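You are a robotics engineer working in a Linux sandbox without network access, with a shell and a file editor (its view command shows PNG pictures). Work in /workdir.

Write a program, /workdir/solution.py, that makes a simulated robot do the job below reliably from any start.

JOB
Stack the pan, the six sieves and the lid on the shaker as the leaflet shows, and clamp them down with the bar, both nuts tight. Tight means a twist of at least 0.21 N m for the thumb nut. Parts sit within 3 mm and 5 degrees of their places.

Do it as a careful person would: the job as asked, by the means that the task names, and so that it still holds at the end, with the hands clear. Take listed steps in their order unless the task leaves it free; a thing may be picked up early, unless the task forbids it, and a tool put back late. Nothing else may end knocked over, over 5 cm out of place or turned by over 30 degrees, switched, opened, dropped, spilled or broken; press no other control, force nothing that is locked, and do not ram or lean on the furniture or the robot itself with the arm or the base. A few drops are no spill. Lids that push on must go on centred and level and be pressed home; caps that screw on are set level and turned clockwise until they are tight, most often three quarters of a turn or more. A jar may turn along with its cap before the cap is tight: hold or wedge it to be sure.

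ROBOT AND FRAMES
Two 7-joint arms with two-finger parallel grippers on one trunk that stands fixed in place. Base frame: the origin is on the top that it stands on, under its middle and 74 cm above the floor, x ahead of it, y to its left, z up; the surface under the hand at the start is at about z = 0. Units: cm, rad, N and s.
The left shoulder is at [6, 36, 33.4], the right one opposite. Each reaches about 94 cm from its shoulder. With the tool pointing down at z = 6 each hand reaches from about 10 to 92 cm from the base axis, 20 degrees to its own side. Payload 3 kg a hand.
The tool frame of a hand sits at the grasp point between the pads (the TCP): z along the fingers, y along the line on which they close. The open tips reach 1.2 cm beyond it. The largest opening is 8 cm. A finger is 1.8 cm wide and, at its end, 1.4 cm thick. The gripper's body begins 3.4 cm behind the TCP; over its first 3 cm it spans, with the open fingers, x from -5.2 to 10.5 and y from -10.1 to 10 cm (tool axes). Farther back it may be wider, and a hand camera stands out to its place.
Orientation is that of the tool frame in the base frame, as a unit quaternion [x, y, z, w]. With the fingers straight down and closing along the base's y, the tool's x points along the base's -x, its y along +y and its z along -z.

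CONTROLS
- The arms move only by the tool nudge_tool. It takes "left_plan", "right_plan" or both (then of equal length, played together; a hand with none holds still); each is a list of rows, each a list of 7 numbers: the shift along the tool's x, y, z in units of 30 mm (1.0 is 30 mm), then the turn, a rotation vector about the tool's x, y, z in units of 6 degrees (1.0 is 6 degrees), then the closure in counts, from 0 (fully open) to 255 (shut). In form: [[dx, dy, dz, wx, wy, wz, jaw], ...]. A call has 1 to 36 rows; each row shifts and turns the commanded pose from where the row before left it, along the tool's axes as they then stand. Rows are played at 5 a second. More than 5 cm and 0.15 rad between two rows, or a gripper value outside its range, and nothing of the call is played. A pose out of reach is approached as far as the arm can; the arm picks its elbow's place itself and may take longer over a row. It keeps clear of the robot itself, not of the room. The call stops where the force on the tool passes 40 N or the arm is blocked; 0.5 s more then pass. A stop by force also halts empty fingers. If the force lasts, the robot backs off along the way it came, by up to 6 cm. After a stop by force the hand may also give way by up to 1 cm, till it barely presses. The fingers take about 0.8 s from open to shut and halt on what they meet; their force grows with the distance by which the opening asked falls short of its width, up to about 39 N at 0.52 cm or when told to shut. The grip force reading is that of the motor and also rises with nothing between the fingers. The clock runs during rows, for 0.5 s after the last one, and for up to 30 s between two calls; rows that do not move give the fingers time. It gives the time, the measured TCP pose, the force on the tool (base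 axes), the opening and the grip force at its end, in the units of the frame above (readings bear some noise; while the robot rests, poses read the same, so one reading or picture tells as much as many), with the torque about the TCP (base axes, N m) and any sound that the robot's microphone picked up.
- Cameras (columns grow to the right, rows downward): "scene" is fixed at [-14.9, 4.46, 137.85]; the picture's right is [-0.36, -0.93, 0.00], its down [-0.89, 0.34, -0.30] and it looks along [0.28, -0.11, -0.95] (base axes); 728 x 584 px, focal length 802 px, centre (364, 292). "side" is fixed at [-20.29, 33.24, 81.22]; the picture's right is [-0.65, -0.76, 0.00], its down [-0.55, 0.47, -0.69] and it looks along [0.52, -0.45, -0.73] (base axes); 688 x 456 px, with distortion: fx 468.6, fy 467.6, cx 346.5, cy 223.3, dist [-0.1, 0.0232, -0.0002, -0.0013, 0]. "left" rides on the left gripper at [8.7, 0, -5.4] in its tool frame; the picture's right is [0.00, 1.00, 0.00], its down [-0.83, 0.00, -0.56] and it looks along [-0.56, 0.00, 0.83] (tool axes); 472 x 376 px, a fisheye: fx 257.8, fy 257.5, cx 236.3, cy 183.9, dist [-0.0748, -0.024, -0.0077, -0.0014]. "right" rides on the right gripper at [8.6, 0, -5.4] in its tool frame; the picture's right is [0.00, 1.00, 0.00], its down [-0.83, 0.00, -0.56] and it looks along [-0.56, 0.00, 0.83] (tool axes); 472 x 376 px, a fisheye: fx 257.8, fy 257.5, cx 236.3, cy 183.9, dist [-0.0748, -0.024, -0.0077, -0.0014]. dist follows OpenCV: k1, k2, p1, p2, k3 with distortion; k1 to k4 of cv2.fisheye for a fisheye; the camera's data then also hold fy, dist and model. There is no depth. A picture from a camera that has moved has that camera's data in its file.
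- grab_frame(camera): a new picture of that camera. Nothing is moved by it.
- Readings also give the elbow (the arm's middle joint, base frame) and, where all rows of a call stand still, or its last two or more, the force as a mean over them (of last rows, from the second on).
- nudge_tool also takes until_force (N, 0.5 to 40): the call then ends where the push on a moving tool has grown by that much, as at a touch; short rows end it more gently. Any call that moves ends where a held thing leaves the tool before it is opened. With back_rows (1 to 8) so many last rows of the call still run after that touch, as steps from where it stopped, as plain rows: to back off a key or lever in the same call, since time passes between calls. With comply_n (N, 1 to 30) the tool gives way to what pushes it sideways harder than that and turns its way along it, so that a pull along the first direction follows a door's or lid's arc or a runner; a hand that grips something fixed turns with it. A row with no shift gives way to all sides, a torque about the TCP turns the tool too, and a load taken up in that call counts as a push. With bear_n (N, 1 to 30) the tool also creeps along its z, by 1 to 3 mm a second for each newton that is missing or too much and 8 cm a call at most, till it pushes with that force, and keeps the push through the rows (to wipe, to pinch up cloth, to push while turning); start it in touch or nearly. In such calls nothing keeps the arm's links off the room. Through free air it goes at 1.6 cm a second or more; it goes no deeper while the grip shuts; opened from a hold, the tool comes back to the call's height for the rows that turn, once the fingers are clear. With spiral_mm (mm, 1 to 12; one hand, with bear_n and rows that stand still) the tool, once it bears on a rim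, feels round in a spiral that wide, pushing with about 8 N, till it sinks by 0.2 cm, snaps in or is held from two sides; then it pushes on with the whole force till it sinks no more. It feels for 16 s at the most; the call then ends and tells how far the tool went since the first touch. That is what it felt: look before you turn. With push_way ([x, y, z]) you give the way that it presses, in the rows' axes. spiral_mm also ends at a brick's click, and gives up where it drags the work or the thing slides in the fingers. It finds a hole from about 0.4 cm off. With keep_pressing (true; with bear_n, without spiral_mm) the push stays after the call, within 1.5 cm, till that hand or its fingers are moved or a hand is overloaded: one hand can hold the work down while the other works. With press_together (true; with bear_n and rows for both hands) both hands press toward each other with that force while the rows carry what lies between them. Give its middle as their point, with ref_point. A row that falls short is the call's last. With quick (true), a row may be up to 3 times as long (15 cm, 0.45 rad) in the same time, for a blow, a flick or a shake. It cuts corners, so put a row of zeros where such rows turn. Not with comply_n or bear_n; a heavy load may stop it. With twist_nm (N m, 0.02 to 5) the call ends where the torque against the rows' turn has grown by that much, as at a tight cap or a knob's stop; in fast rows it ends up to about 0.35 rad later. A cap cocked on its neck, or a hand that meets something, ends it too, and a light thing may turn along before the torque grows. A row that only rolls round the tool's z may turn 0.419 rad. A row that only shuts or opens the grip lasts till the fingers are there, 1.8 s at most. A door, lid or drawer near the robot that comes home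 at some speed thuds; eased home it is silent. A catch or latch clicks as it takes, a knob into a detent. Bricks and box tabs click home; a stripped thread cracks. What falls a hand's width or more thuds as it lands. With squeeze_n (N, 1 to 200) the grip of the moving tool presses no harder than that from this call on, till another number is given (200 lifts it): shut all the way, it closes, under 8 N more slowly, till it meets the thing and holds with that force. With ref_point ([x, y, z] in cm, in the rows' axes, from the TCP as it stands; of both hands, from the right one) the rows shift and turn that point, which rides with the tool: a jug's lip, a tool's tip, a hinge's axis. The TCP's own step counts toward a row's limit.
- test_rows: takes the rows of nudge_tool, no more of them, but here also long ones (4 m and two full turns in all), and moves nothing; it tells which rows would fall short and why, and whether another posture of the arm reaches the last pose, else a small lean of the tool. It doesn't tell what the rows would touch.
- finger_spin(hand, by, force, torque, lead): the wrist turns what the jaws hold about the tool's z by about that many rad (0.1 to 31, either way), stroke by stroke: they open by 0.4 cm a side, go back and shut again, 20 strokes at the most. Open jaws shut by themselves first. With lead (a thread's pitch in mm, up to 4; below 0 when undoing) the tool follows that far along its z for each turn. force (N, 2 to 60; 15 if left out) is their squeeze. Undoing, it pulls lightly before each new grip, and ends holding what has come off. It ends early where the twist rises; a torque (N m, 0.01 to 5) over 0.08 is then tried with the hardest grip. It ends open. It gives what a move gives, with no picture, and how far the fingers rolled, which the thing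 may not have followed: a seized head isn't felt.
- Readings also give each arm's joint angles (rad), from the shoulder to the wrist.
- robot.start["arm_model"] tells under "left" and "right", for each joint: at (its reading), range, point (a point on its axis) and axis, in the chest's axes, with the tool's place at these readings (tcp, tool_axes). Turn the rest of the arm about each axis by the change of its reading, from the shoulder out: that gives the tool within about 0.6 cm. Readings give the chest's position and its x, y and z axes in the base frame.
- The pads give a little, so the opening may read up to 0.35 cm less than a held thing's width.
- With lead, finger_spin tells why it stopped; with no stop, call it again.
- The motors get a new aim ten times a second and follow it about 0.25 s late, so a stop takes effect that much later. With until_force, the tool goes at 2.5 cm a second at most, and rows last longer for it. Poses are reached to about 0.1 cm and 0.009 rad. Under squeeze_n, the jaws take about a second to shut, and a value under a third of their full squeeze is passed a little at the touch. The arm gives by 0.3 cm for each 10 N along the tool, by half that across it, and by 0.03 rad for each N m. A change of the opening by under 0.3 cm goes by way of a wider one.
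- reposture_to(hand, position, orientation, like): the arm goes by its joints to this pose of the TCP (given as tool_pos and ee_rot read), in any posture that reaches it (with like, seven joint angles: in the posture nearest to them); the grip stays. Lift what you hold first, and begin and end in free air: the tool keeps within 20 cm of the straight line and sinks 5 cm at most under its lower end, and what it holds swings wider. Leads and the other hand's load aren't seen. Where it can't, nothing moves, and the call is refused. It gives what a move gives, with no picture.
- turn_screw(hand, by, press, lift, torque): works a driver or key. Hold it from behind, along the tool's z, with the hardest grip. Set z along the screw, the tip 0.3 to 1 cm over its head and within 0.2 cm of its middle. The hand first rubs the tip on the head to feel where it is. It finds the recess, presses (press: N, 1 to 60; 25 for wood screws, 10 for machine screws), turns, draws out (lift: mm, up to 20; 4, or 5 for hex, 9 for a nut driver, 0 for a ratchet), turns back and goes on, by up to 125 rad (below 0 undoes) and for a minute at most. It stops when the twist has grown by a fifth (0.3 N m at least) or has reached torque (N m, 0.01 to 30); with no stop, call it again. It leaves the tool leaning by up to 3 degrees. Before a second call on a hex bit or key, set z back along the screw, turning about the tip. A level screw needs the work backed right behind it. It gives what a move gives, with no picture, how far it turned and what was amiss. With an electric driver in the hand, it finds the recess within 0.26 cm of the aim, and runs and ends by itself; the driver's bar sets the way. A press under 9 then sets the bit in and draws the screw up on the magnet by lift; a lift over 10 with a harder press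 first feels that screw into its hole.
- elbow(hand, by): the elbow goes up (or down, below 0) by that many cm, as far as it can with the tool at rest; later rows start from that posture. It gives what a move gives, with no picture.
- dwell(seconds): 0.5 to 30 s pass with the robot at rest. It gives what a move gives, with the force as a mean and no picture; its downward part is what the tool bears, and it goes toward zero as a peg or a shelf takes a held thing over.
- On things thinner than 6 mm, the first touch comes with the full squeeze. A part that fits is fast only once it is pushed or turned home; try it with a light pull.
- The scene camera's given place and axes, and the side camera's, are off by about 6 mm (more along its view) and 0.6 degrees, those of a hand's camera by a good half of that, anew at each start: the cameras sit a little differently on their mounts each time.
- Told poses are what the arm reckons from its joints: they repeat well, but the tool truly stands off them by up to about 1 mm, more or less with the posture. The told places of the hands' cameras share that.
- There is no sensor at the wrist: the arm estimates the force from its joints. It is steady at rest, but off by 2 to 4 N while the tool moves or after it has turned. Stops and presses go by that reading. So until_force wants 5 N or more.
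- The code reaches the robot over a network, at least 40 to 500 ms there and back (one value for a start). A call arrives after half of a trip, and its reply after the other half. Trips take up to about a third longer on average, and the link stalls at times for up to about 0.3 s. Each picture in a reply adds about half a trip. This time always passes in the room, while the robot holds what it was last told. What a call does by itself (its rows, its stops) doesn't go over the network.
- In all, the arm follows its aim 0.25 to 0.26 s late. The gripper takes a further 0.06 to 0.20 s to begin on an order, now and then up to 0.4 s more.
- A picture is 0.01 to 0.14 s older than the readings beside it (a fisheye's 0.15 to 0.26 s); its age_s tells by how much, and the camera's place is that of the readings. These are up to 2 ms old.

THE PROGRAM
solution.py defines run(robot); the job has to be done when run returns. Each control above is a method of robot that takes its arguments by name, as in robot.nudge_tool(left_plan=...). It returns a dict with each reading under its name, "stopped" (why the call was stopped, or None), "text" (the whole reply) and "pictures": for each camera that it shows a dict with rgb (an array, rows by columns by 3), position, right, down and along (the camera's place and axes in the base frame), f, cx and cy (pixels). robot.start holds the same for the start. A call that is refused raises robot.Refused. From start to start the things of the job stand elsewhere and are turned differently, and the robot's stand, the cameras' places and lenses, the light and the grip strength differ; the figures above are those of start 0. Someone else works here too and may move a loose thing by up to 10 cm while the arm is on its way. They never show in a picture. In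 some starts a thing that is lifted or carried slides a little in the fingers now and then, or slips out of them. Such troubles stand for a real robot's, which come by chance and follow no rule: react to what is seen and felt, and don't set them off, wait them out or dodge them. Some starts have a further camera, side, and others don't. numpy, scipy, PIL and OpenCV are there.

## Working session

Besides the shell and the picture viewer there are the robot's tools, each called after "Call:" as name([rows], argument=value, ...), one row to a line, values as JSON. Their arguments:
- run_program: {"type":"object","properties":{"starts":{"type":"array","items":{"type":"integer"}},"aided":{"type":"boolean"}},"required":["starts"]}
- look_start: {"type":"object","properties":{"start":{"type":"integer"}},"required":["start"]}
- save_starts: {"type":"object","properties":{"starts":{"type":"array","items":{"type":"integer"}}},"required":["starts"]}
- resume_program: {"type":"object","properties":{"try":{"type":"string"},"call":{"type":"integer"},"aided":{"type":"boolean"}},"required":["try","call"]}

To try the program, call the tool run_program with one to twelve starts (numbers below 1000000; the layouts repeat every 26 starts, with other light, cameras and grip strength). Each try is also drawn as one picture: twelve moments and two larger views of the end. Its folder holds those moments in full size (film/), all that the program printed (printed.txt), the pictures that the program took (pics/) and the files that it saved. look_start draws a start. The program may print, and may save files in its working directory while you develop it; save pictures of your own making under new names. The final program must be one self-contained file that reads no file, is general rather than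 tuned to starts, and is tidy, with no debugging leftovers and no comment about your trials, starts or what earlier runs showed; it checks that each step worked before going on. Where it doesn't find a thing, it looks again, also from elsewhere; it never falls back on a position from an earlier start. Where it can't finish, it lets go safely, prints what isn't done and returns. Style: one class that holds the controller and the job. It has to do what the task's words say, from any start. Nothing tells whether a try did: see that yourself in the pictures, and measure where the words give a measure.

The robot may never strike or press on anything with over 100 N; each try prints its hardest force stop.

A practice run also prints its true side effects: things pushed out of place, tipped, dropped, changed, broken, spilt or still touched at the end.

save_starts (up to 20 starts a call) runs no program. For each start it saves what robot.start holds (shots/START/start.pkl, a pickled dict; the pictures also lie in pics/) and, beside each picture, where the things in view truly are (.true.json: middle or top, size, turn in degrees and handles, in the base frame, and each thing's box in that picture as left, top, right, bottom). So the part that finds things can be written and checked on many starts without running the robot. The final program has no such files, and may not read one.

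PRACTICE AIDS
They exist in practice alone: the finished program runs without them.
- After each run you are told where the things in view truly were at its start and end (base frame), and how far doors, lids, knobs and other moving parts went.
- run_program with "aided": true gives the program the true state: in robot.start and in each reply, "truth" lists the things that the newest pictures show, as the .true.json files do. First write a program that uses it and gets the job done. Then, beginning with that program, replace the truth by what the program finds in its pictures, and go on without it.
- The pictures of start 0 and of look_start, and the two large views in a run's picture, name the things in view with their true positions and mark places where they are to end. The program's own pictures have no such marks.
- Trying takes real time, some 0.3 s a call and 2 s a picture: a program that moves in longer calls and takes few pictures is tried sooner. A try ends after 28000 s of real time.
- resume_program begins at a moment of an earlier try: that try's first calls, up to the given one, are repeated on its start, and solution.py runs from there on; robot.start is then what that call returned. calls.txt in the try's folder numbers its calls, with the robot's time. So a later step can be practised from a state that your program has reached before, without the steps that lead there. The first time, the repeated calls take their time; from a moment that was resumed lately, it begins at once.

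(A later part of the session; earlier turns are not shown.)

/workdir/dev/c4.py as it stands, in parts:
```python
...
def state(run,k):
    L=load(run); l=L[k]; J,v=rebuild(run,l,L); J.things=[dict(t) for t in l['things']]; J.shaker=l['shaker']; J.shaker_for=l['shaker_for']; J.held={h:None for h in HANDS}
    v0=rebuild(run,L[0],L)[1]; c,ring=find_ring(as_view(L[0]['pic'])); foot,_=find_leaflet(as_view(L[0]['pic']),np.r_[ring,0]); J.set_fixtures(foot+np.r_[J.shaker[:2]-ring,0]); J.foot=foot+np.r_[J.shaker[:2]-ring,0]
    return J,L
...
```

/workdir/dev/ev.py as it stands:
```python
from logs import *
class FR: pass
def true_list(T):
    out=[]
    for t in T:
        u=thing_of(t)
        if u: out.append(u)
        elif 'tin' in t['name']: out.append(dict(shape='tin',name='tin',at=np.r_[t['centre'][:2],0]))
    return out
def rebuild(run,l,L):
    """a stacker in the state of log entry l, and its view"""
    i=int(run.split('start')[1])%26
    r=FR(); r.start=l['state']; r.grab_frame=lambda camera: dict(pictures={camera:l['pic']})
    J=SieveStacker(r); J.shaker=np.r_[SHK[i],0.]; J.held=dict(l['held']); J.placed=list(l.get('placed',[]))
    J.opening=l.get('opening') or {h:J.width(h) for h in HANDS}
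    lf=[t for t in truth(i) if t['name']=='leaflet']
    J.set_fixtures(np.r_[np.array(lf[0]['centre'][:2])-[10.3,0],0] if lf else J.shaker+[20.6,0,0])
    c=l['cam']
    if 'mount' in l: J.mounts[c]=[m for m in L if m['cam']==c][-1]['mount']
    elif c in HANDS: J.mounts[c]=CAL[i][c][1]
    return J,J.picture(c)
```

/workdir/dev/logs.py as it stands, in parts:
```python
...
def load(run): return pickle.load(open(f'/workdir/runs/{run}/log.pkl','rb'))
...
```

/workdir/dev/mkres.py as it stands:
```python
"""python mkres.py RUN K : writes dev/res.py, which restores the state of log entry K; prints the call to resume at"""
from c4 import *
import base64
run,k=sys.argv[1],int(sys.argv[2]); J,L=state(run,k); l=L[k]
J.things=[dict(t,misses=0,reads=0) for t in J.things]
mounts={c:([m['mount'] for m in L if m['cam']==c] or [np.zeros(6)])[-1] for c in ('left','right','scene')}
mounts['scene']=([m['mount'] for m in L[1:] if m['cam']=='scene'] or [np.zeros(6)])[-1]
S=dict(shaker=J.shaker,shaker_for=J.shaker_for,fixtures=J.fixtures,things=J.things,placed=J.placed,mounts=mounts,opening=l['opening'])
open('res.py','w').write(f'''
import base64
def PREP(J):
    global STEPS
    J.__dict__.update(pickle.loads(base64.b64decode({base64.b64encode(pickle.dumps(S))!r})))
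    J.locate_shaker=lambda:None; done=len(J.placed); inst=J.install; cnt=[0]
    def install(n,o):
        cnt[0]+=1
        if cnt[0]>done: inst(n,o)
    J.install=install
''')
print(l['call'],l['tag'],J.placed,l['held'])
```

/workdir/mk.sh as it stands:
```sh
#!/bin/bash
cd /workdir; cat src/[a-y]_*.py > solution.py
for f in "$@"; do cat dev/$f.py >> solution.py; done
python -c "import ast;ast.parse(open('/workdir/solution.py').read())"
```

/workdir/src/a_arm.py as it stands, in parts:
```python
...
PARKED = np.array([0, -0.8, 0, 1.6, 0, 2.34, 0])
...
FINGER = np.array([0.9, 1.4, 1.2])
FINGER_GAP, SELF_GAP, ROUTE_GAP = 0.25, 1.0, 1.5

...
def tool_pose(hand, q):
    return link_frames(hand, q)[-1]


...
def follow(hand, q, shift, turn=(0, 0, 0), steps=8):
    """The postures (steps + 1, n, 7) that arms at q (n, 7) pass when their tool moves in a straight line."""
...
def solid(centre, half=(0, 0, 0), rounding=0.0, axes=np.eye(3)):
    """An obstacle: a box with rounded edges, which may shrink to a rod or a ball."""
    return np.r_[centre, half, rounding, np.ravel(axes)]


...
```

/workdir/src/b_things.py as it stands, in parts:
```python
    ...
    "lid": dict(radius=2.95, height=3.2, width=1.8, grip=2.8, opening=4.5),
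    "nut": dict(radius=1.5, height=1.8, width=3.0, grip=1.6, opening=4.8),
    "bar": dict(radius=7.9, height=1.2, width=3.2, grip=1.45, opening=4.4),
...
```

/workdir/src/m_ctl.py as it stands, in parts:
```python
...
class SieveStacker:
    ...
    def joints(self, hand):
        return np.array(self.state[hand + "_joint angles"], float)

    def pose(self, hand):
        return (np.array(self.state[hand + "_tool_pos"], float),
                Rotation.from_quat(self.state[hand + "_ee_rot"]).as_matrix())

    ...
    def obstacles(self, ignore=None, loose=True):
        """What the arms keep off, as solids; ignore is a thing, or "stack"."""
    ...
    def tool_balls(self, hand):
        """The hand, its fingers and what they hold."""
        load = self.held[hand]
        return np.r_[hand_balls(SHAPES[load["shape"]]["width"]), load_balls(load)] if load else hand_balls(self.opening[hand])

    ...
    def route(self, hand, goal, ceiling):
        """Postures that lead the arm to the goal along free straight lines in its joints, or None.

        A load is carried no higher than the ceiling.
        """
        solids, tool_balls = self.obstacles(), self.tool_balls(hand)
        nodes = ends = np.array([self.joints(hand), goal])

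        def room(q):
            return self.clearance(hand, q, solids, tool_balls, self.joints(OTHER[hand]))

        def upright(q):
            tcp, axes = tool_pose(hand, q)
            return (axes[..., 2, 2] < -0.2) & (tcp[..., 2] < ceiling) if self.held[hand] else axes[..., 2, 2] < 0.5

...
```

```bash
cd /workdir; python - <<'E'
def sub(f,a,b):
    s=open(f).read(); assert s.count(a)==1,(f,a,s.count(a)); open(f,'w').write(s.replace(a,b))
sub('src/m_ctl.py','''        solids, tool_balls = self.obstacles(), self.tool_balls(hand)
        nodes =''','''        solids, tool_balls = self.obstacles() + [solid((0, 0, 0), (300, 300, ROUTE_FLOOR))], self.tool_balls(hand)
        nodes =''')
sub('src/a_arm.py','FINGER_GAP, SELF_GAP, ROUTE_GAP = 0.25, 1.0, 1.5','FINGER_GAP, SELF_GAP, ROUTE_GAP, ROUTE_FLOOR = 0.25, 1.0, 1.5, 4.5')
sub('src/b_things.py','grip=1.6, opening=4.8','grip=1.6, opening=4.2')
E
sed -n '278,294p' runs/035_start17/calls.txt; cd dev; python mkres.py 030_start17 55; cat > res2.py <<'E'

_P=PREP
def PREP(J):
    _P(J); print(J.joints('right'),J.pose('right')[0],J.state['right_elbow'])
    J.opening['right']=0
    for t in J.things:
        if t['name']=='nut': t['at']=np.array([29.72,-19.71,0]); t['misses']=1
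    for rows in ([[0,0,-3,0,0,0,255]],):
        p,a=J.pose('right'); print(J.robot.r.test_rows(right_plan=[list(np.array([0,0,1.0])@a)+[0,0,0,255]]*6)['text'][:600])
E
cd ..; ./mk.sh w res res2
```

```text
278 695.4 s reposture_to
279 695.8 s grab_frame
280 700.0 s reposture_to
281 703.1 s reposture_to
282 703.5 s grab_frame
283 707.5 s nudge_tool
284 708.0 s grab_frame
285 710.8 s nudge_tool
286 714.8 s nudge_tool
287 718.3 s nudge_tool
288 720.5 s nudge_tool
289 722.6 s nudge_tool
290 725.3 s nudge_tool
291 727.2 s nudge_tool
292 730.5 s reposture_to
293 732.0 s reposture_to
294 733.4 s reposture_to
280 searches ['pan', 'purple', 'blue', 'green', 'yellow', 'orange', 'red', 'lid', 'bar', 'nut'] {'left': None, 'right': None}
```

Call:
resume_program(try="035_start17", call=291, aided=true)

```text
start 17: the program ran to its end; ended at 1070 s after 70 calls; force stops 2, the hardest at 40 N; side effects: none; picture: runs/036_start17/film.png
truly, at the start (base frame, cm): catch pan middle [36.9, -33.2, 1.4], turned 106.0 degrees; purple sieve middle [34.9, 12.5, 1.3], turned 34.0 degrees; blue sieve middle [16.9, 24.2, 1.3], turned 37.0 degrees; green sieve middle [17.3, -23.1, 1.3], turned 15.0 degrees; yellow sieve middle [35.5, 32.8, 1.3], turned -126.0 degrees; orange sieve middle [14.0, 9.2, 1.3], turned -7.0 degrees; red sieve middle [44.2, -11.6, 1.3], turned -98.0 degrees; sieve lid middle [15.5, -6.9, 1.6], turned -111.0 degrees; clamp bar middle [51.9, 27.2, 0.6], turned 7.0 degrees; thumb nut middle [33.4, -14.2, 0.9], turned -112.0 degrees; thumb nut middle [50.1, -30.8, 0.9], turned -120.0 degrees; leaflet middle [59.2, -4.6, 13.3], turned -91.0 degrees
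truly, at the end (base frame, cm): catch pan middle [31.1, -3.5, 6.9], turned 145.0 degrees; purple sieve middle [31.1, -3.5, 9.0], turned 28.0 degrees; blue sieve middle [31.1, -3.5, 11.0], turned 71.0 degrees; green sieve middle [31.1, -3.4, 13.0], turned 40.0 degrees; yellow sieve middle [35.5, 32.8, 1.3], turned -126.0 degrees; orange sieve middle [14.0, 9.2, 1.3], turned -7.0 degrees; red sieve middle [44.2, -11.6, 1.3], turned -98.0 degrees; sieve lid middle [31.1, -3.5, 15.2], turned -27.0 degrees; clamp bar middle [31.0, -3.4, 21.5], turned -90.0 degrees; thumb nut middle [31.0, -9.7, 23.0], turned -34.0 degrees; thumb nut middle [31.0, 2.7, 23.0], turned -122.0 degrees
[-1.66  1.1   2.14  2.78 -0.51  0.94 -0.83] [ 33.92 -13.38  31.76] [10.6, -62.6, 51.81]
every row is in reach
NOTAKE nut 8; ASIDE nut 17
NUT True [19, 19, 10] [0.45]
The stack is built and clamped.
clock 1070 calls 69 pics 9 cpu 11
```

```bash
cd /workdir; grep -n -i "limit\|blocked" runs/036_start17/moves.txt | cut -c1-260; echo ---; cut -c1-200 runs/036_start17/moves.txt | sed -n '1,22p;62,110p'; cat runs/036_start17/printed.txt
```

```text
---
FIND nut nut[ 29.7 -19.7] {} 1
1 repos r [43.93, -31.34, 25.13] w 0.0 F [0.0, 1.8, -4.6] t728 dt727.9 dq0.05  
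2 repos r [19.68, -36.02, 73.35] w 0.0 F [-0.3, 1.3, -2.1] t731 dt3.0 dq0.01  
3 repos l [42.03, 11.71, 59.65] w 4.39 F [-2.2, 1.0, 0.0] t734 dt3.2 dq0.02  
4 repos l [29.73, -19.69, 29.61] w 4.39 F [-0.8, 0.4, -0.4] t737 dt3.2 dq0.05  
REACH fetch ('left', array([ 29.72, -19.71,   1.6 ]), 'lean', 22, False, array([ 0.,  0., 28.]), np.float64(2.9)) cpu 1.3
5 PIC 0 left take
   note + ['red[ 44.2 -11.4]', 'orange[13.8  9.3]', 'nut[ 32.1 -15.8]'] - []
6 nudge l [29.75, -19.67, 8.49] w 4.17 F [0.5, 0.9, 1.7] t741 dt4.1  
7 PIC 1 left examine
   note + [] - ['nut[ 29.7 -19.7]']
EXAMINE False nut[ 29.7 -19.7] [ 29.72 -19.71   0.  ] TRUE-fit [2.48 3.91 0.  ] tilt 0
8 nudge l [29.7, -19.72, 29.65] w 4.17 F [-1.3, 0.5, -0.6] t745 dt3.8  
TAKE nut False
!! NOTAKE nut
FIND nut nut[ 32.1 -15.8] {} 0
9 repos l [32.19, -15.73, 29.57] w 4.17 F [-2.5, -1.7, -0.3] t747 dt1.4 dq0.04  
REACH fetch ('left', array([ 32.15, -15.78,   1.6 ]), 'lean', 30, False, array([ 0.,  0., 28.]), np.float64(3.3)) cpu 0.1
10 PIC 2 left take
   note + ['yellow[35.4 32.9]'] - []
11 nudge l [32.09, -15.81, 8.56] w 4.17 F [-1.6, -0.3, 0.1] t750 dt3.9  
12 PIC 3 left examine
AIM nut [30.97 -9.73 22.9 ] [0. 0. 0.]
37 nudge l [30.94, -9.71, 26.25] w 2.87 F [1.0, -1.3, 3.9] t803 dt2.0  
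38 nudge l [30.93, -9.71, 26.29] w 2.87 F [1.8, -1.4, 3.3] t804 dt1.1  
39 nudge l [31.01, -9.74, 24.52] w 2.87 F [-1.3, 3.0, 0.1] t808 dt4.1 stopped in row 15 (left hand): the force on the tool changed by as much as was asked; the  
TOUCH True [ 0.04 -0.01  0.03]
40 finge l [31.0, -9.79, 24.11] w 4.49 F [-2.0, -0.3, -2.8] t874 dt65.8  ['fingers rolled: 19.024', 'strokes: 7']
41 nudge l [31.0, -9.79, 24.11] w 4.18 F [-2.1, -0.2, -2.9] t875 dt1.6  
42 nudge l [31.02, -9.77, 24.13] w 4.18 F [-2.0, 0.6, -3.5] t879 dt3.8  
43 nudge l [31.03, -9.81, 24.18] w 4.18 F [-0.7, -0.2, -3.9] t883 dt3.7  
44 finge l [30.98, -9.72, 23.81] w 4.57 F [-1.2, 1.7, -2.6] t949 dt66.2  ['fingers rolled: 19.024', 'strokes: 7']
45 nudge l [30.98, -9.73, 23.81] w 4.18 F [-0.9, 1.8, -2.2] t950 dt1.6  
46 nudge l [31.0, -9.69, 23.79] w 4.18 F [-1.3, 1.0, -3.2] t954 dt3.8  
47 nudge l [30.96, -9.69, 23.77] w 4.18 F [-1.1, 0.1, -2.5] t958 dt3.6  
48 finge l [30.99, -9.73, 24.08] w 4.57 F [-1.2, 2.2, -2.7] t1024 dt65.6  ['fingers rolled: 9.791', 'strokes: 8']
49 nudge l [30.99, -9.73, 24.07] w 4.18 F [-1.1, 2.1, -2.7] t1025 dt1.6  
50 nudge l [30.95, -9.7, 24.1] w 4.18 F [0.6, 2.9, -3.5] t1028 dt3.4  
51 nudge l [30.97, -9.65, 24.05] w 4.18 F [0.1, 0.6, -5.3] t1032 dt3.7  
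52 nudge l [30.94, -9.66, 23.71] w 4.18 F [1.2, 1.3, -3.4] t1033 dt1.2  
53 nudge l [30.93, -9.66, 23.73] w 2.91 F [1.7, 1.7, -2.9] t1035 dt1.8  
54 nudge l [30.97, -9.62, 23.73] w 2.94 F [-2.4, -0.6, -1.6] t1041 dt5.4  
55 nudge l [30.9, -9.67, 23.7] w 4.23 F [-2.1, 0.0, -1.0] t1042 dt1.3  
56 nudge l [30.93, -9.64, 23.68] w 4.23 F [-1.8, 1.8, -0.5] t1044 dt2.1  
57 nudge l [30.94, -9.64, 23.68] w 2.91 F [-2.8, 1.5, -0.2] t1046 dt2.0  
58 nudge l [30.98, -9.68, 23.69] w 2.96 F [0.3, -2.7, 1.0] t1050 dt3.7  
59 nudge l [30.97, -9.68, 23.68] w 4.23 F [0.2, -1.9, -0.2] t1051 dt1.4  
60 nudge l [30.93, -9.68, 23.71] w 4.23 F [0.2, 1.0, -1.2] t1053 dt2.1  
61 nudge l [30.94, -9.68, 23.71] w 2.89 F [-0.9, 0.4, -1.3] t1054 dt1.3  
62 nudge l [30.97, -9.73, 23.71] w 2.87 F [-0.8, -2.8, 2.6] t1058 dt3.9 stopped in row 11 (left hand): the torque grew by the amount asked; the commanded pose is  
63 nudge l [30.97, -9.73, 23.7] w 4.17 F [-0.8, -3.8, 1.0] t1060 dt1.8  
WRING 0.45
!! NUT True [19, 19, 10] [0.45]
64 nudge l [30.97, -9.73, 23.7] w 4.17 F [-1.0, -3.7, 1.0] t1061 dt1.1  
65 nudge l [30.99, -9.76, 31.06] w 4.17 F [0.4, -1.2, -0.6] t1063 dt1.9  
66 nudge l [31.0, -9.73, 30.98] w 4.17 F [0.4, -1.3, -0.5] t1065 dt1.7  
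67 PIC 8 left inspect_seat
INSPECT nut 1.22 (array([-0.27,  0.33, -0.08]), 'tilt', np.float64(0.9), 'match', 0.58) TRUE-fit [ 0.03  0.03 -0.8 ] tilt 0
68 nudge l [31.0, -9.73, 30.98] w 4.17 F [0.7, -1.5, -0.3] t1067 dt1.8  
69 repos l [19.7, 36.02, 73.34] w 4.17 F [-0.2, -1.4, 2.9] t1070 dt3.0 dq0.01  
!! clock 1070 calls 69 pics 9 cpu 11
[-1.66  1.1   2.14  2.78 -0.51  0.94 -0.83] [ 33.92 -13.38  31.76] [10.6, -62.6, 51.81]
every row is in reach
NOTAKE nut 8; ASIDE nut 17
NUT True [19, 19, 10] [0.45]
The stack is built and clamped.
clock 1070 calls 69 pics 9 cpu 11
```

```bash
cd /workdir/dev; cat > c8.py <<'E'
from c4 import *
J,L0=state('030_start17',55); L=load('035_start17'); J.state=dict(L[1]['state']); J.opening['right']=0
q0=np.array(J.state['right_joint angles'])
for dz in (2,-4,-8):
  for lean in (0,1):
    q=follow('right',q0[None],(0,0,dz) if not lean else (4,-8,dz))[-1][0]; J.state['right_joint angles']=q
    r=J.route('right',PARKED,np.inf)
    if r is None: print(dz,'none'); continue
    P=np.concatenate([np.linspace(a,b,30) for a,b in zip(np.r_[[q],r],r)])
    print('start z',tool_pose('right',q)[0][2].round(1),'stops',len(r),'lowest',tool_pose('right',P)[0][:,2].min().round(1))
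E
python c8.py; OMP_NUM_THREADS=1 OPENBLAS_NUM_THREADS=1 timeout 300 python mc2.py 150 nut; cd ..; grep -H "left the tool" runs/0{18,19,20,21,22,24,29,30}_*/moves.txt | grep -v '!!' | sed -E 's/ F .*//' | cut -c1-100
```

```text
start z 12.2 stops 1 lowest 7.1
start z 12.2 stops 2 lowest 12.2
start z 6.2 stops 2 lowest 6.2
start z 6.2 stops 2 lowest 6.2
start z 2.2 stops 2 lowest 0.9
start z 2.2 stops 2 lowest -0.3
nut 0 fail 6 drag of 150 18
runs/022_start1/moves.txt:63 nudge r [45.91, 11.91, 9.13] w 1.32
runs/022_start1/moves.txt:153 nudge r [27.06, 20.67, 11.8] w 1.36
runs/022_start1/moves.txt:191 nudge l [43.04, 41.98, 9.09] w 1.15
runs/022_start4/moves.txt:348 nudge l [30.72, -9.51, 27.05] w 0.0
runs/024_start15/moves.txt:179 nudge l [20.63, 59.76, 9.25] w 1.68
runs/024_start15/moves.txt:273 nudge l [32.81, 6.14, 9.15] w 2.2
runs/024_start15/moves.txt:399 nudge l [32.35, 50.76, 24.24] w 0.0
runs/024_start15/moves.txt:417 nudge l [32.3, 50.72, 24.28] w 0.0
runs/024_start15/moves.txt:418 nudge l [32.3, 50.73, 24.28] w 0.0
runs/024_start15/moves.txt:435 nudge l [32.29, 50.69, 24.31] w 0.0
runs/029_start10/moves.txt:299 nudge l [29.13, 11.1, 24.15] w 0.0
runs/029_start11/moves.txt:163 nudge l [15.15, -16.02, 28.05] w 0.59
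runs/029_start12/moves.txt:170 nudge r [36.45, -11.11, 27.39] w 1.22
runs/029_start13/moves.txt:134 repos l [44.53, 41.56, 13.98] w 0.82
runs/029_start2/moves.txt:47 repos r [22.49, -39.87, 30.17] w 1.91
runs/030_start10/moves.txt:264 nudge l [52.71, 39.19, 12.6] w 0.0
runs/030_start18/moves.txt:131 nudge r [21.59, -7.36, 7.75] w 1.7
runs/030_start18/moves.txt:194 nudge l [35.01, 48.38, 10.11] w 2.31grep: runs/018_*/moves.txt: No such file or directory
grep: runs/019_*/moves.txt: No such file or directory
grep: runs/020_*/moves.txt: No such file or directory
```

```bash
cd /workdir; python - <<'E'
def sub(f,a,b):
    s=open(f).read(); assert s.count(a)==1,(f,a,s.count(a)); open(f,'w').write(s.replace(a,b))
sub('src/m_ctl.py','[solid((0, 0, 0), (300, 300, ROUTE_FLOOR))]','[solid((0, 0, -10), (300, 300, 0), 10 + ROUTE_FLOOR)]')
E
cd dev; python c8.py; cd ..; ./mk.sh w
```

```text
start z 12.2 stops 1 lowest 7.1
start z 12.2 stops 2 lowest 12.2
start z 6.2 stops 2 lowest 6.2
start z 6.2 stops 2 lowest 6.2
start z 2.2 stops 2 lowest 2.2
start z 2.2 stops 2 lowest 2.2
```

Call:
run_program(starts=[69,70,53,57,63,64,65,66,67,73,74,77])

```text
start 69: the program ran to its end; ended at 937 s after 351 calls; force stops 0; side effects: none; picture: runs/037_start69/film.png
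truly, at the start (base frame, cm): catch pan middle [36.9, -33.2, 1.4], turned 106.0 degrees; purple sieve middle [34.9, 12.5, 1.3], turned 34.0 degrees; blue sieve middle [16.9, 24.2, 1.3], turned 37.0 degrees; green sieve middle [17.3, -23.1, 1.3], turned 15.0 degrees; yellow sieve middle [35.5, 32.8, 1.3], turned -126.0 degrees; orange sieve middle [14.0, 9.2, 1.3], turned -7.0 degrees; red sieve middle [44.2, -11.6, 1.3], turned -98.0 degrees; sieve lid middle [15.5, -6.9, 1.6], turned -111.0 degrees; clamp bar middle [51.9, 27.2, 0.6], turned 7.0 degrees; thumb nut middle [33.4, -14.2, 0.9], turned -112.0 degrees; thumb nut middle [50.1, -30.8, 0.9], turned -120.0 degrees; leaflet middle [59.2, -4.6, 13.3], turned -91.0 degrees; bar rest middle [42.9, 19.2, 0.7], turned -94.0 degrees
truly, at the end (base frame, cm): catch pan middle [31.0, -3.6, 6.8], turned 130.0 degrees; purple sieve middle [31.1, -3.6, 8.9], turned 23.0 degrees; blue sieve middle [31.1, -3.5, 10.9], turned -60.0 degrees; green sieve middle [31.1, -3.5, 12.9], turned 80.0 degrees; yellow sieve middle [31.1, -3.5, 14.9], turned -180.0 degrees; orange sieve middle [31.1, -3.5, 16.9], turned -43.0 degrees; red sieve middle [31.1, -3.5, 18.9], turned -59.0 degrees; sieve lid middle [31.1, -3.5, 21.2], turned -27.0 degrees; clamp bar middle [31.0, -3.5, 21.5], turned -90.0 degrees; thumb nut middle [31.0, -9.7, 23.0], turned -109.0 degrees; thumb nut middle [31.0, 2.7, 23.0], turned -10.0 degrees
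NOTAKE red 170; NUT True [17, 17, 8] [0.5]
DRAG nut 281 [ 33.41 -14.28   0.  ] [-4.5  -5.36  0.  ] [ 28.8  -19.18   0.  ] lean 0.5
LIMIT 283
NOTAKE nut 283; NOTAKE nut 291; ASIDE nut 307
NUT True [18, 18, 6] [0.5]
The stack is built and clamped.
clock 937 calls 351 pics 67 cpu 83

start 70: the program ran to its end; ended at 870 s after 320 calls; force stops 0; side effects: none; picture: runs/037_start70/film.png
truly, at the start (base frame, cm): catch pan middle [21.3, -1.7, 1.4], turned -115.0 degrees; purple sieve middle [29.3, 35.8, 1.3], turned -97.0 degrees; blue sieve middle [16.4, 19.5, 1.3], turned -149.0 degrees; green sieve middle [20.6, -11.4, 1.3], turned 75.0 degrees; yellow sieve middle [50.8, 49.4, 1.3], turned -85.0 degrees; orange sieve middle [27.3, 50.5, 1.3], turned 129.0 degrees; red sieve middle [35.0, 1.7, 1.3], turned 34.0 degrees; sieve lid middle [37.9, -10.1, 1.6], turned -44.0 degrees; clamp bar middle [43.5, 15.9, 0.6], turned -77.0 degrees; thumb nut middle [48.6, -17.6, 0.9], turned 62.0 degrees; thumb nut middle [25.1, -21.8, 0.9], turned -19.0 degrees; bar rest middle [43.0, 40.0, 0.7], turned -90.0 degrees; leaflet middle [61.2, 16.2, 13.3], turned -86.0 degrees
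truly, at the end (base frame, cm): catch pan middle [31.0, 16.5, 6.8], turned 178.0 degrees; purple sieve middle [31.0, 16.6, 8.9], turned -88.0 degrees; blue sieve middle [30.9, 16.5, 10.9], turned -81.0 degrees; green sieve middle [30.9, 16.5, 12.9], turned 126.0 degrees; yellow sieve middle [30.9, 16.5, 14.9], turned -106.0 degrees; orange sieve middle [30.9, 16.6, 16.9], turned 2.0 degrees; red sieve middle [30.9, 16.5, 18.9], turned 13.0 degrees; sieve lid middle [30.9, 16.5, 21.1], turned -5.0 degrees; clamp bar middle [31.0, 16.4, 21.5], turned -90.0 degrees; thumb nut middle [31.0, 10.3, 23.0], turned 69.0 degrees; thumb nut middle [31.0, 22.7, 23.0], turned 114.0 degrees
DRAG bar 212 [43.48 16.07 -0.06] [ -0. -14.   0.] [43.36  2.21 -0.06] lean -0.25
NOTAKE bar 214; NUT True [17, 17, 5] [0.5]
NUT True [17, 17, 4] [0.45]
The stack is built and clamped.
clock 870 calls 320 pics 59 cpu 74

start 53: the program ran to its end; ended at 895 s after 327 calls; force stops 0; side effects: none; picture: runs/037_start53/film.png
truly, at the start (base frame, cm): catch pan middle [51.0, -36.3, 1.4], turned 79.0 degrees; purple sieve middle [45.9, 12.0, 1.3], turned 39.0 degrees; blue sieve middle [13.6, 19.3, 1.3], turned 89.0 degrees; green sieve middle [29.0, -23.2, 1.3], turned -138.0 degrees; yellow sieve middle [27.1, 20.6, 1.3], turned 132.0 degrees; orange sieve middle [43.1, 41.9, 1.3], turned -170.0 degrees; red sieve middle [39.4, -15.3, 1.3], turned 179.0 degrees; sieve lid middle [44.6, 1.4, 1.6], turned -88.0 degrees; clamp bar middle [12.7, 4.2, 0.6], turned -70.0 degrees; thumb nut middle [29.4, -15.2, 0.9], turned -119.0 degrees; thumb nut middle [46.7, -24.3, 0.9], turned -78.0 degrees; leaflet middle [61.9, 1.5, 13.3], turned -90.0 degrees; iron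 powder tin middle [65.0, -43.5, 4.5], turned -96.0 degrees; bronze powder tin middle [66.0, -54.0, 4.5], turned -81.0 degrees
truly, at the end (base frame, cm): catch pan middle [31.0, 1.4, 6.8], turned -152.0 degrees; purple sieve middle [31.0, 1.4, 8.9], turned 123.0 degrees; blue sieve middle [31.0, 1.4, 10.9], turned 23.0 degrees; green sieve middle [31.0, 1.4, 12.9], turned -159.0 degrees; yellow sieve middle [31.0, 1.4, 14.9], turned 123.0 degrees; orange sieve middle [30.9, 1.5, 16.9], turned 91.0 degrees; red sieve middle [31.0, 1.5, 18.9], turned 157.0 degrees; sieve lid middle [31.0, 1.5, 21.1], turned -19.0 degrees; clamp bar middle [31.0, 1.5, 21.6], turned 90.0 degrees; thumb nut middle [31.0, -4.7, 23.0], turned -136.0 degrees; thumb nut middle [31.0, 7.7, 23.0], turned -47.0 degrees
ASIDE lid 189
ASIDE bar 225
SLID bar 227 [-0.45  0.    1.57] [  0. -13.  -0.]
NUT True [20, 19] [0.5]
NUT True [18, 18, 13] [0.5]
The stack is built and clamped.
clock 895 calls 327 pics 63 cpu 78

start 57: the program ran to its end; ended at 474 s after 271 calls; force stops 0; side effects: none; picture: runs/037_start57/film.png
truly, at the start (base frame, cm): catch pan middle [25.3, -27.3, 1.4], turned 83.0 degrees; purple sieve middle [32.4, 14.3, 1.3], turned 77.0 degrees; blue sieve middle [30.0, 24.7, 1.3], turned -3.0 degrees; green sieve middle [44.6, -11.6, 1.3], turned 64.0 degrees; yellow sieve middle [42.3, 29.0, 1.3], turned -31.0 degrees; orange sieve middle [17.2, 18.2, 1.3], turned 91.0 degrees; red sieve middle [11.8, 1.3, 1.3], turned 36.0 degrees; sieve lid middle [42.7, -39.0, 1.6], turned -23.0 degrees; clamp bar middle [46.5, 6.2, 1.8], turned -88.0 degrees; thumb nut middle [40.2, 1.6, 0.9], turned -112.0 degrees; thumb nut middle [46.1, -23.3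, 0.9], turned 136.0 degrees; leaflet middle [61.7, -0.9, 13.3], turned -91.0 degrees
truly, at the end (base frame, cm): catch pan middle [31.1, -3.5, 6.8], turned 148.0 degrees; purple sieve middle [31.1, -3.6, 8.9], turned 56.0 degrees; blue sieve middle [31.0, -3.5, 10.9], turned -5.0 degrees; green sieve middle [31.0, -3.5, 12.9], turned 55.0 degrees; yellow sieve middle [31.0, -3.6, 14.9], turned -97.0 degrees; orange sieve middle [31.0, -3.6, 16.9], turned 40.0 degrees; red sieve middle [30.9, -3.6, 18.9], turned 167.0 degrees; sieve lid middle [30.9, -3.5, 21.2], turned -15.0 degrees; clamp bar middle [46.5, 6.2, 1.8], turned -88.0 degrees; thumb nut middle [40.2, 1.6, 0.9], turned -112.0 degrees; thumb nut middle [46.1, -23.3, 0.9], turned 136.0 degrees
ASIDE red 173
NOREACH fetch 233
NOREACH fetch 233
Stopped: the bar was not found within reach. Not done: bar, nut, nut.
clock 474 calls 271 pics 68 cpu 94

start 63: the program ran to its end; ended at 920 s after 367 calls; force stops 0; side effects: none; picture: runs/037_start63/film.png
truly, at the start (base frame, cm): catch pan middle [28.3, -18.4, 1.4], turned -5.0 degrees; purple sieve middle [29.6, 24.6, 1.3], turned -148.0 degrees; blue sieve middle [19.4, 23.7, 1.3], turned 35.0 degrees; green sieve middle [45.4, -12.4, 1.3], turned -116.0 degrees; yellow sieve middle [45.1, 4.6, 1.3], turned -69.0 degrees; orange sieve middle [15.1, -15.9, 1.3], turned 110.0 degrees; red sieve middle [17.8, -7.5, 1.3], turned -178.0 degrees; sieve lid middle [45.5, -23.3, 1.6], turned 139.0 degrees; clamp bar middle [31.1, 11.9, 0.6], turned 163.0 degrees; thumb nut middle [34.6, -26.4, 0.9], turned 24.0 degrees; thumb nut middle [6.5, -17.7, 0.9], turned -164.0 degrees; leaflet middle [62.2, -4.7, 13.3], turned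 -90.0 degrees; iron powder tin middle [65.0, -48.5, 4.5], turned -96.0 degrees
truly, at the end (base frame, cm): catch pan middle [31.0, -3.6, 6.8], turned 24.0 degrees; purple sieve middle [31.0, -3.5, 8.9], turned -139.0 degrees; blue sieve middle [31.0, -3.6, 10.9], turned -61.0 degrees; green sieve middle [30.9, -3.6, 12.9], turned -100.0 degrees; yellow sieve middle [31.0, -3.5, 14.9], turned -47.0 degrees; orange sieve middle [30.9, -3.5, 16.9], turned 176.0 degrees; red sieve middle [31.0, -3.5, 18.9], turned 128.0 degrees; sieve lid middle [30.9, -3.5, 21.2], turned 85.0 degrees; clamp bar middle [31.0, -3.5, 21.6], turned -90.0 degrees; thumb nut middle [31.0, -9.7, 23.0], turned -10.0 degrees; thumb nut middle [31.0, 2.7, 23.0], turned -105.0 degrees
DROP 46 nudge [28.34, -18.29, 24.52]
The pan slipped out of the left hand.
NOTAKE pan 46; DROP 127 nudge [48.16, -15.16, 7.78]
The sieve slipped out of the right hand.
NOTAKE green 128; DROP 144 nudge [46.83, -13.85, 9.12]
The sieve slipped out of the right hand.
NOTAKE green 145; SLID yellow 186 [0.01 0.   0.6 ] [-0.  0. -0.]
ASIDE bar 266
NUT True [20, 18] [0.5]
NUT True [19, 19, 5] [0.5]
The stack is built and clamped.
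clock 920 calls 367 pics 78 cpu 104

start 64: the program ran to its end; ended at 908 s after 320 calls; force stops 0; side effects: none; picture: runs/037_start64/film.png
truly, at the start (base frame, cm): catch pan middle [26.1, -20.2, 1.4], turned 173.0 degrees; purple sieve middle [39.8, 1.5, 1.3], turned 155.0 degrees; blue sieve middle [12.9, 3.1, 1.3], turned -114.0 degrees; green sieve middle [25.1, -9.7, 1.3], turned -85.0 degrees; yellow sieve middle [41.4, 46.1, 1.3], turned 61.0 degrees; orange sieve middle [20.7, 25.3, 1.3], turned -179.0 degrees; red sieve middle [36.6, -11.1, 1.3], turned 111.0 degrees; sieve lid middle [15.9, -24.1, 1.6], turned 134.0 degrees; clamp bar middle [28.6, 35.1, 1.3], turned 175.0 degrees; thumb nut middle [33.3, -23.4, 0.9], turned -9.0 degrees; thumb nut middle [44.4, -21.8, 0.9], turned 130.0 degrees; leaflet middle [56.9, 6.5, 13.3], turned -90.0 degrees; bar rest middle [38.0, 30.0, 0.7], turned -90.0 degrees
truly, at the end (base frame, cm): catch pan middle [26.0, 6.5, 6.8], turned 148.0 degrees; purple sieve middle [26.0, 6.4, 8.9], turned 146.0 degrees; blue sieve middle [26.1, 6.4, 10.9], turned 138.0 degrees; green sieve middle [26.0, 6.4, 12.9], turned -65.0 degrees; yellow sieve middle [26.1, 6.4, 14.9], turned -8.0 degrees; orange sieve middle [26.0, 6.4, 16.9], turned 172.0 degrees; red sieve middle [26.0, 6.5, 18.9], turned 102.0 degrees; sieve lid middle [26.0, 6.5, 21.2], turned 88.0 degrees; clamp bar middle [26.0, 6.5, 21.5], turned -90.0 degrees; thumb nut middle [26.0, 0.3, 23.0], turned 11.0 degrees; thumb nut middle [26.0, 12.7, 23.0], turned 112.0 degrees
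DROP 88 nudge [12.82, 3.04, 9.07]
The sieve slipped out of the right hand.
NOTAKE blue 89; NUT True [17, 17, 5] [0.5]
NUT True [19, 19, 10] [0.5]
The stack is built and clamped.
clock 908 calls 320 pics 62 cpu 75

start 65: the program ran to its end; ended at 1153 s after 441 calls; force stops 0; side effects: none; picture: runs/037_start65/film.png
truly, at the start (base frame, cm): catch pan middle [32.5, -21.0, 1.4], turned 61.0 degrees; purple sieve middle [16.8, 22.0, 1.3], turned 84.0 degrees; blue sieve middle [43.6, 56.2, 1.3], turned -149.0 degrees; green sieve middle [11.3, -6.2, 1.3], turned 84.0 degrees; yellow sieve middle [20.3, 58.6, 1.3], turned -7.0 degrees; orange sieve middle [30.5, 42.1, 1.3], turned -24.0 degrees; red sieve middle [14.5, 10.1, 1.3], turned -126.0 degrees; sieve lid middle [27.4, -5.7, 1.6], turned 50.0 degrees; clamp bar middle [48.4, 35.4, 0.6], turned -89.0 degrees; thumb nut middle [48.8, -17.4, 0.9], turned -132.0 degrees; thumb nut middle [21.9, -15.2, 0.9], turned 49.0 degrees; leaflet middle [62.0, 14.3, 13.3], turned -91.0 degrees; bar rest middle [43.0, 40.0, 0.7], turned -90.0 degrees
truly, at the end (base frame, cm): catch pan middle [31.0, 16.5, 6.8], turned 70.0 degrees; purple sieve middle [31.0, 16.5, 8.9], turned 71.0 degrees; blue sieve middle [31.1, 16.5, 10.9], turned 97.0 degrees; green sieve middle [31.2, 16.4, 12.9], turned -151.0 degrees; yellow sieve middle [31.2, 16.4, 14.9], turned -166.0 degrees; orange sieve middle [31.2, 16.4, 16.9], turned -6.0 degrees; red sieve middle [31.1, 16.4, 18.9], turned 0.0 degrees; sieve lid middle [31.0, 16.5, 21.2], turned 85.0 degrees; clamp bar middle [30.9, 16.5, 21.6], turned 90.0 degrees; thumb nut middle [31.0, 10.2, 23.1], turned 78.0 degrees; thumb nut middle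 [31.0, 22.7, 23.0], turned -28.0 degrees
ASIDE orange 151
NOTAKE orange 171; NOTAKE orange 173; The lid slipped out of the right hand.
DROP 224 nudge [27.41, -5.52, 9.78]
NOTAKE lid 224; ASIDE bar 259
The bar slipped out of the left hand.
DROP 275 nudge [37.12, -7.78, 8.62]
NOTAKE bar 275; DROP 310 repos [30.7, 22.9, 31.08]
SOUND 310 ['heard: thud', 'stopped (right hand): the held thing left the tool; the commanded pose is now the measured one']
The nut slipped out of the right hand.
NOREACH seat 310
NUT True [18, 18, 4] [0.5]
FELT 395 10 False [ 0.05 -0.02  0.79]
NUT True [3, 18, 18, 18] [0.3]
The stack is built and clamped.
clock 1153 calls 441 pics 82 cpu 106

start 66: the program ran to its end; ended at 1167 s after 366 calls; force stops 0; side effects: none; picture: runs/037_start66/film.png
truly, at the start (base frame, cm): catch pan middle [12.7, -21.6, 1.4], turned -123.0 degrees; purple sieve middle [15.6, 26.9, 1.3], turned -165.0 degrees; blue sieve middle [25.3, 34.0, 1.3], turned -69.0 degrees; green sieve middle [11.6, -3.8, 1.3], turned 10.0 degrees; yellow sieve middle [12.1, 9.9, 1.3], turned -94.0 degrees; orange sieve middle [42.1, 14.4, 1.3], turned -130.0 degrees; red sieve middle [40.5, -5.6, 1.3], turned 96.0 degrees; sieve lid middle [31.4, -13.0, 1.6], turned -138.0 degrees; clamp bar middle [34.5, 44.2, 0.6], turned 164.0 degrees; thumb nut middle [50.4, -13.1, 0.9], turned 127.0 degrees; thumb nut middle [55.9, -11.6, 0.9], turned 96.0 degrees; leaflet middle [59.8, 15.4, 13.3], turned -87.0 degrees; bar rest middle [43.0, 30.0, 0.7], turned -90.0 degrees
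truly, at the end (base frame, cm): catch pan middle [31.0, 6.5, 6.8], turned -58.0 degrees; purple sieve middle [31.0, 6.5, 8.9], turned -51.0 degrees; blue sieve middle [31.0, 6.4, 10.9], turned -60.0 degrees; green sieve middle [31.1, 6.4, 12.9], turned 34.0 degrees; yellow sieve middle [31.0, 6.4, 14.9], turned 110.0 degrees; orange sieve middle [31.0, 6.5, 16.9], turned -121.0 degrees; red sieve middle [31.0, 6.5, 18.9], turned 60.0 degrees; sieve lid middle [31.0, 6.5, 21.2], turned -174.0 degrees; clamp bar middle [31.0, 6.4, 21.5], turned 90.0 degrees; thumb nut middle [31.0, 12.7, 23.0], turned 138.0 degrees; thumb nut middle [31.0, 0.3, 23.0], turned 68.0 degrees
FELT 58 3 True [-0.12  0.07  0.12]
UNSEATED pan 62 (array([-0.1 ,  0.18,  0.26]), 'tilt', np.float64(0.8), 'match', 0.66)
STOP stopped in row 1 (right hand): the arm was blocked (hand on something outside); the comman 70 nudge [15.3, 26.92, 9.24]
LIMIT 71
STOP stopped in row 1 (right hand): the arm was blocked (hand on something outside); the comman 72 nudge [15.23, 26.9, 8.84]
STOP stopped in row 2 (right hand): the arm was blocked; the commanded pose is now the measured 73 nudge [15.17, 26.88, 8.92]
NOTAKE purple 73; ASIDE purple 83
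ASIDE green 141
ASIDE nut 286
NUT True [20, 20, 4] [0.5]
NUT True [19, 19, 12] [0.5]
The stack is built and clamped.
clock 1166 calls 366 pics 68 cpu 87

start 67: the program ran to its end; ended at 1078 s after 437 calls; force stops 0; side effects: none; picture: runs/037_start67/film.png
truly, at the start (base frame, cm): catch pan middle [37.8, 15.9, 1.4], turned 64.0 degrees; purple sieve middle [15.1, 48.6, 1.3], turned 119.0 degrees; blue sieve middle [11.6, 73.2, 1.3], turned -28.0 degrees; green sieve middle [55.5, 16.7, 1.3], turned 116.0 degrees; yellow sieve middle [37.0, 80.6, 1.3], turned 127.0 degrees; orange sieve middle [20.5, 59.7, 1.3], turned -154.0 degrees; red sieve middle [26.4, 33.9, 1.3], turned -126.0 degrees; sieve lid middle [15.3, 16.0, 1.6], turned -82.0 degrees; clamp bar middle [34.7, 66.0, 0.6], turned 116.0 degrees; thumb nut middle [44.7, 44.3, 0.9], turned 27.0 degrees; thumb nut middle [42.3, 32.8, 0.9], turned -131.0 degrees; iron powder tin middle [65.0, 1.5, 4.5], turned -96.0 degrees; bronze powder tin middle [66.0, -9.0, 4.5], turned -81.0 degrees; flanged bronze bush middle [37.0, -19.9, 1.7], turned -90.0 degrees
truly, at the end (base frame, cm): catch pan middle [31.0, 46.5, 6.8], turned 79.0 degrees; purple sieve middle [31.0, 46.5, 8.9], turned 97.0 degrees; blue sieve middle [31.0, 46.5, 10.9], turned -57.0 degrees; green sieve middle [31.0, 46.5, 12.9], turned -27.0 degrees; yellow sieve middle [31.0, 46.5, 14.9], turned -77.0 degrees; orange sieve middle [31.1, 46.5, 16.9], turned -9.0 degrees; red sieve middle [31.1, 46.5, 18.9], turned -115.0 degrees; sieve lid middle [31.1, 46.5, 21.1], turned -35.0 degrees; clamp bar middle [31.0, 46.6, 21.5], turned 90.0 degrees; thumb nut middle [31.0, 52.7, 23.0], turned -102.0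 degrees; thumb nut middle [31.0, 40.3, 23.0], turned -158.0 degrees
ASIDE purple 57
SLID purple 62 [-0.21  0.    0.95] [-0. -5. -0.]
NOTAKE blue 97; NOTAKE blue 99; DROP 137 nudge [55.5, 16.75, 9.14]
The sieve slipped out of the left hand.
NOTAKE green 138; ASIDE green 154
ASIDE yellow 190
ASIDE orange 229
DROP 268 nudge [26.34, 33.92, 9.14]
The sieve slipped out of the right hand.
NOTAKE red 269; ASIDE red 286
FELT 335 3 False [-0.05 -0.    0.24]
SLID bar 353 [-0.15  0.    0.3 ] [-0. -3. -0.]
NUT True [18, 18, 2] [0.5]
NUT True [20, 19] [0.5]
The stack is built and clamped.
clock 1077 calls 437 pics 83 cpu 109

start 73: the program ran to its end; ended at 1090 s after 394 calls; force stops 0; side effects: none; picture: runs/037_start73/film.png
truly, at the start (base frame, cm): catch pan middle [15.6, 22.0, 1.4], turned 100.0 degrees; purple sieve middle [36.9, 43.3, 1.3], turned -175.0 degrees; blue sieve middle [11.4, 58.0, 1.3], turned 20.0 degrees; green sieve middle [30.7, 9.3, 1.3], turned -110.0 degrees; yellow sieve middle [46.4, 36.5, 1.3], turned -93.0 degrees; orange sieve middle [24.5, 42.1, 1.3], turned -38.0 degrees; red sieve middle [46.4, 15.8, 1.3], turned -42.0 degrees; sieve lid middle [32.0, -8.1, 1.6], turned -34.0 degrees; clamp bar middle [43.1, 55.9, 1.8], turned 125.0 degrees; thumb nut middle [32.9, 1.9, 0.9], turned 165.0 degrees; thumb nut middle [46.9, 0.5, 0.9], turned 143.0 degrees; bar rest middle [44.6, 49.7, 0.7], turned -89.0 degrees; leaflet middle [62.4, 27.2, 13.3], turned -91.0 degrees; iron powder tin middle [65.0, -18.5, 4.5], turned -96.0 degrees
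truly, at the end (base frame, cm): catch pan middle [31.0, 26.5, 6.8], turned 77.0 degrees; purple sieve middle [31.0, 26.5, 8.9], turned -46.0 degrees; blue sieve middle [31.1, 26.5, 10.9], turned -55.0 degrees; green sieve middle [31.1, 26.5, 12.9], turned -74.0 degrees; yellow sieve middle [31.0, 26.5, 14.9], turned -28.0 degrees; orange sieve middle [31.0, 26.5, 16.9], turned 111.0 degrees; red sieve middle [31.0, 26.5, 18.9], turned -2.0 degrees; sieve lid middle [31.0, 26.5, 21.2], turned -39.0 degrees; clamp bar middle [31.0, 26.5, 21.5], turned 90.0 degrees; thumb nut middle [31.0, 20.3, 23.0], turned 121.0 degrees; thumb nut middle [31.0, 32.7, 23.0], turned 123.0 degrees
ASIDE purple 67
SLID purple 71 [-0.08 -0.    0.4 ] [ 0. -1.  0.]
ASIDE yellow 152
NOTAKE orange 194; NOTAKE orange 196; ASIDE orange 209
DROP 247 nudge [46.45, 15.77, 9.09]
The sieve slipped out of the right hand.
NOTAKE red 248; NUT True [17, 17, 9] [0.5]
NUT True [17, 17, 14] [0.5]
The stack is built and clamped.
clock 1090 calls 394 pics 76 cpu 96

start 74: the program ran to its end; ended at 1177 s after 442 calls; force stops 0; side effects: none; picture: runs/037_start74/film.png
truly, at the start (base frame, cm): catch pan middle [31.0, 13.0, 1.4], turned -7.0 degrees; purple sieve middle [34.8, 46.4, 1.3], turned -31.0 degrees; blue sieve middle [10.4, 62.3, 1.3], turned 179.0 degrees; green sieve middle [15.6, 21.7, 1.3], turned 66.0 degrees; yellow sieve middle [18.7, 61.7, 1.3], turned -81.0 degrees; orange sieve middle [11.4, 48.6, 1.3], turned -134.0 degrees; red sieve middle [46.0, 4.3, 1.3], turned 17.0 degrees; sieve lid middle [25.9, 1.1, 1.6], turned 144.0 degrees; clamp bar middle [44.7, 66.6, 1.5], turned 46.0 degrees; thumb nut middle [39.1, 33.2, 0.9], turned -77.0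 degrees; thumb nut middle [36.8, 26.2, 0.9], turned -52.0 degrees
truly, at the end (base frame, cm): catch pan middle [26.0, 31.6, 6.8], turned 9.0 degrees; purple sieve middle [26.1, 31.6, 8.9], turned -69.0 degrees; blue sieve middle [26.0, 31.6, 10.9], turned 78.0 degrees; green sieve middle [26.0, 31.6, 12.9], turned 115.0 degrees; yellow sieve middle [26.0, 31.6, 14.9], turned 179.0 degrees; orange sieve middle [26.0, 31.7, 16.9], turned -156.0 degrees; red sieve middle [25.9, 31.7, 18.9], turned 68.0 degrees; sieve lid middle [25.9, 31.7, 21.1], turned 153.0 degrees; clamp bar middle [26.0, 31.6, 21.5], turned -90.0 degrees; thumb nut middle [26.0, 25.3, 23.0], turned 150.0 degrees; thumb nut middle [26.0, 37.7, 23.0], turned -102.0 degrees
ASIDE purple 68
ASIDE blue 111
ASIDE green 151
ASIDE yellow 190
ASIDE orange 231
ASIDE bar 314
SLID bar 317 [-0.16 -0.    0.28] [ 0. -1. -0.]
ASIDE nut 356
NUT True [18, 18, 4] [0.5]
NUT True [18, 18, 4] [0.5]
The stack is built and clamped.
clock 1177 calls 442 pics 78 cpu 104

start 77: the program ran to its end; ended at 929 s after 356 calls; force stops 0; side effects: none; picture: runs/037_start77/film.png
truly, at the start (base frame, cm): catch pan middle [21.0, -12.7, 1.4], turned -78.0 degrees; purple sieve middle [39.2, -0.9, 1.3], turned 169.0 degrees; blue sieve middle [10.8, 15.2, 1.3], turned 160.0 degrees; green sieve middle [13.4, -25.1, 1.3], turned -16.0 degrees; yellow sieve middle [21.7, 19.7, 1.3], turned -51.0 degrees; orange sieve middle [11.8, -1.5, 1.3], turned -146.0 degrees; red sieve middle [40.3, -37.0, 1.3], turned 143.0 degrees; sieve lid middle [36.1, -10.3, 1.6], turned 51.0 degrees; clamp bar middle [28.3, 41.7, 1.4], turned -88.0 degrees; thumb nut middle [21.4, -32.9, 0.9], turned -103.0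 degrees; thumb nut middle [22.3, -20.2, 0.9], turned -125.0 degrees; leaflet middle [56.5, 3.3, 13.3], turned -90.0 degrees; bar rest middle [31.7, 32.4, 0.7], turned -59.0 degrees; iron powder tin middle [60.0, -43.5, 4.5], turned -96.0 degrees
truly, at the end (base frame, cm): catch pan middle [26.0, 1.5, 6.8], turned -57.0 degrees; purple sieve middle [26.0, 1.5, 8.9], turned 145.0 degrees; blue sieve middle [26.0, 1.5, 10.9], turned 121.0 degrees; green sieve middle [26.1, 1.5, 12.9], turned -107.0 degrees; yellow sieve middle [26.0, 1.5, 14.9], turned -60.0 degrees; orange sieve middle [26.0, 1.6, 16.9], turned -98.0 degrees; red sieve middle [26.0, 1.6, 18.9], turned -89.0 degrees; sieve lid middle [26.0, 1.5, 21.2], turned 73.0 degrees; clamp bar middle [26.0, 1.5, 21.5], turned -90.0 degrees; thumb nut middle [26.0, -4.7, 23.0], turned -26.0 degrees; thumb nut middle [26.0, 7.7, 23.0], turned -137.0 degrees
UNSEATED pan 57 (array([-0.14,  0.16,  0.26]), 'tilt', np.float64(0.7), 'match', 0.61)
ASIDE green 115
NOTAKE orange 176; NOTAKE orange 179; NUT True [18, 18, 3] [0.5]
ASIDE nut 316
NUT True [19, 18] [0.5]
The stack is built and clamped.
clock 929 calls 356 pics 67 cpu 84
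```

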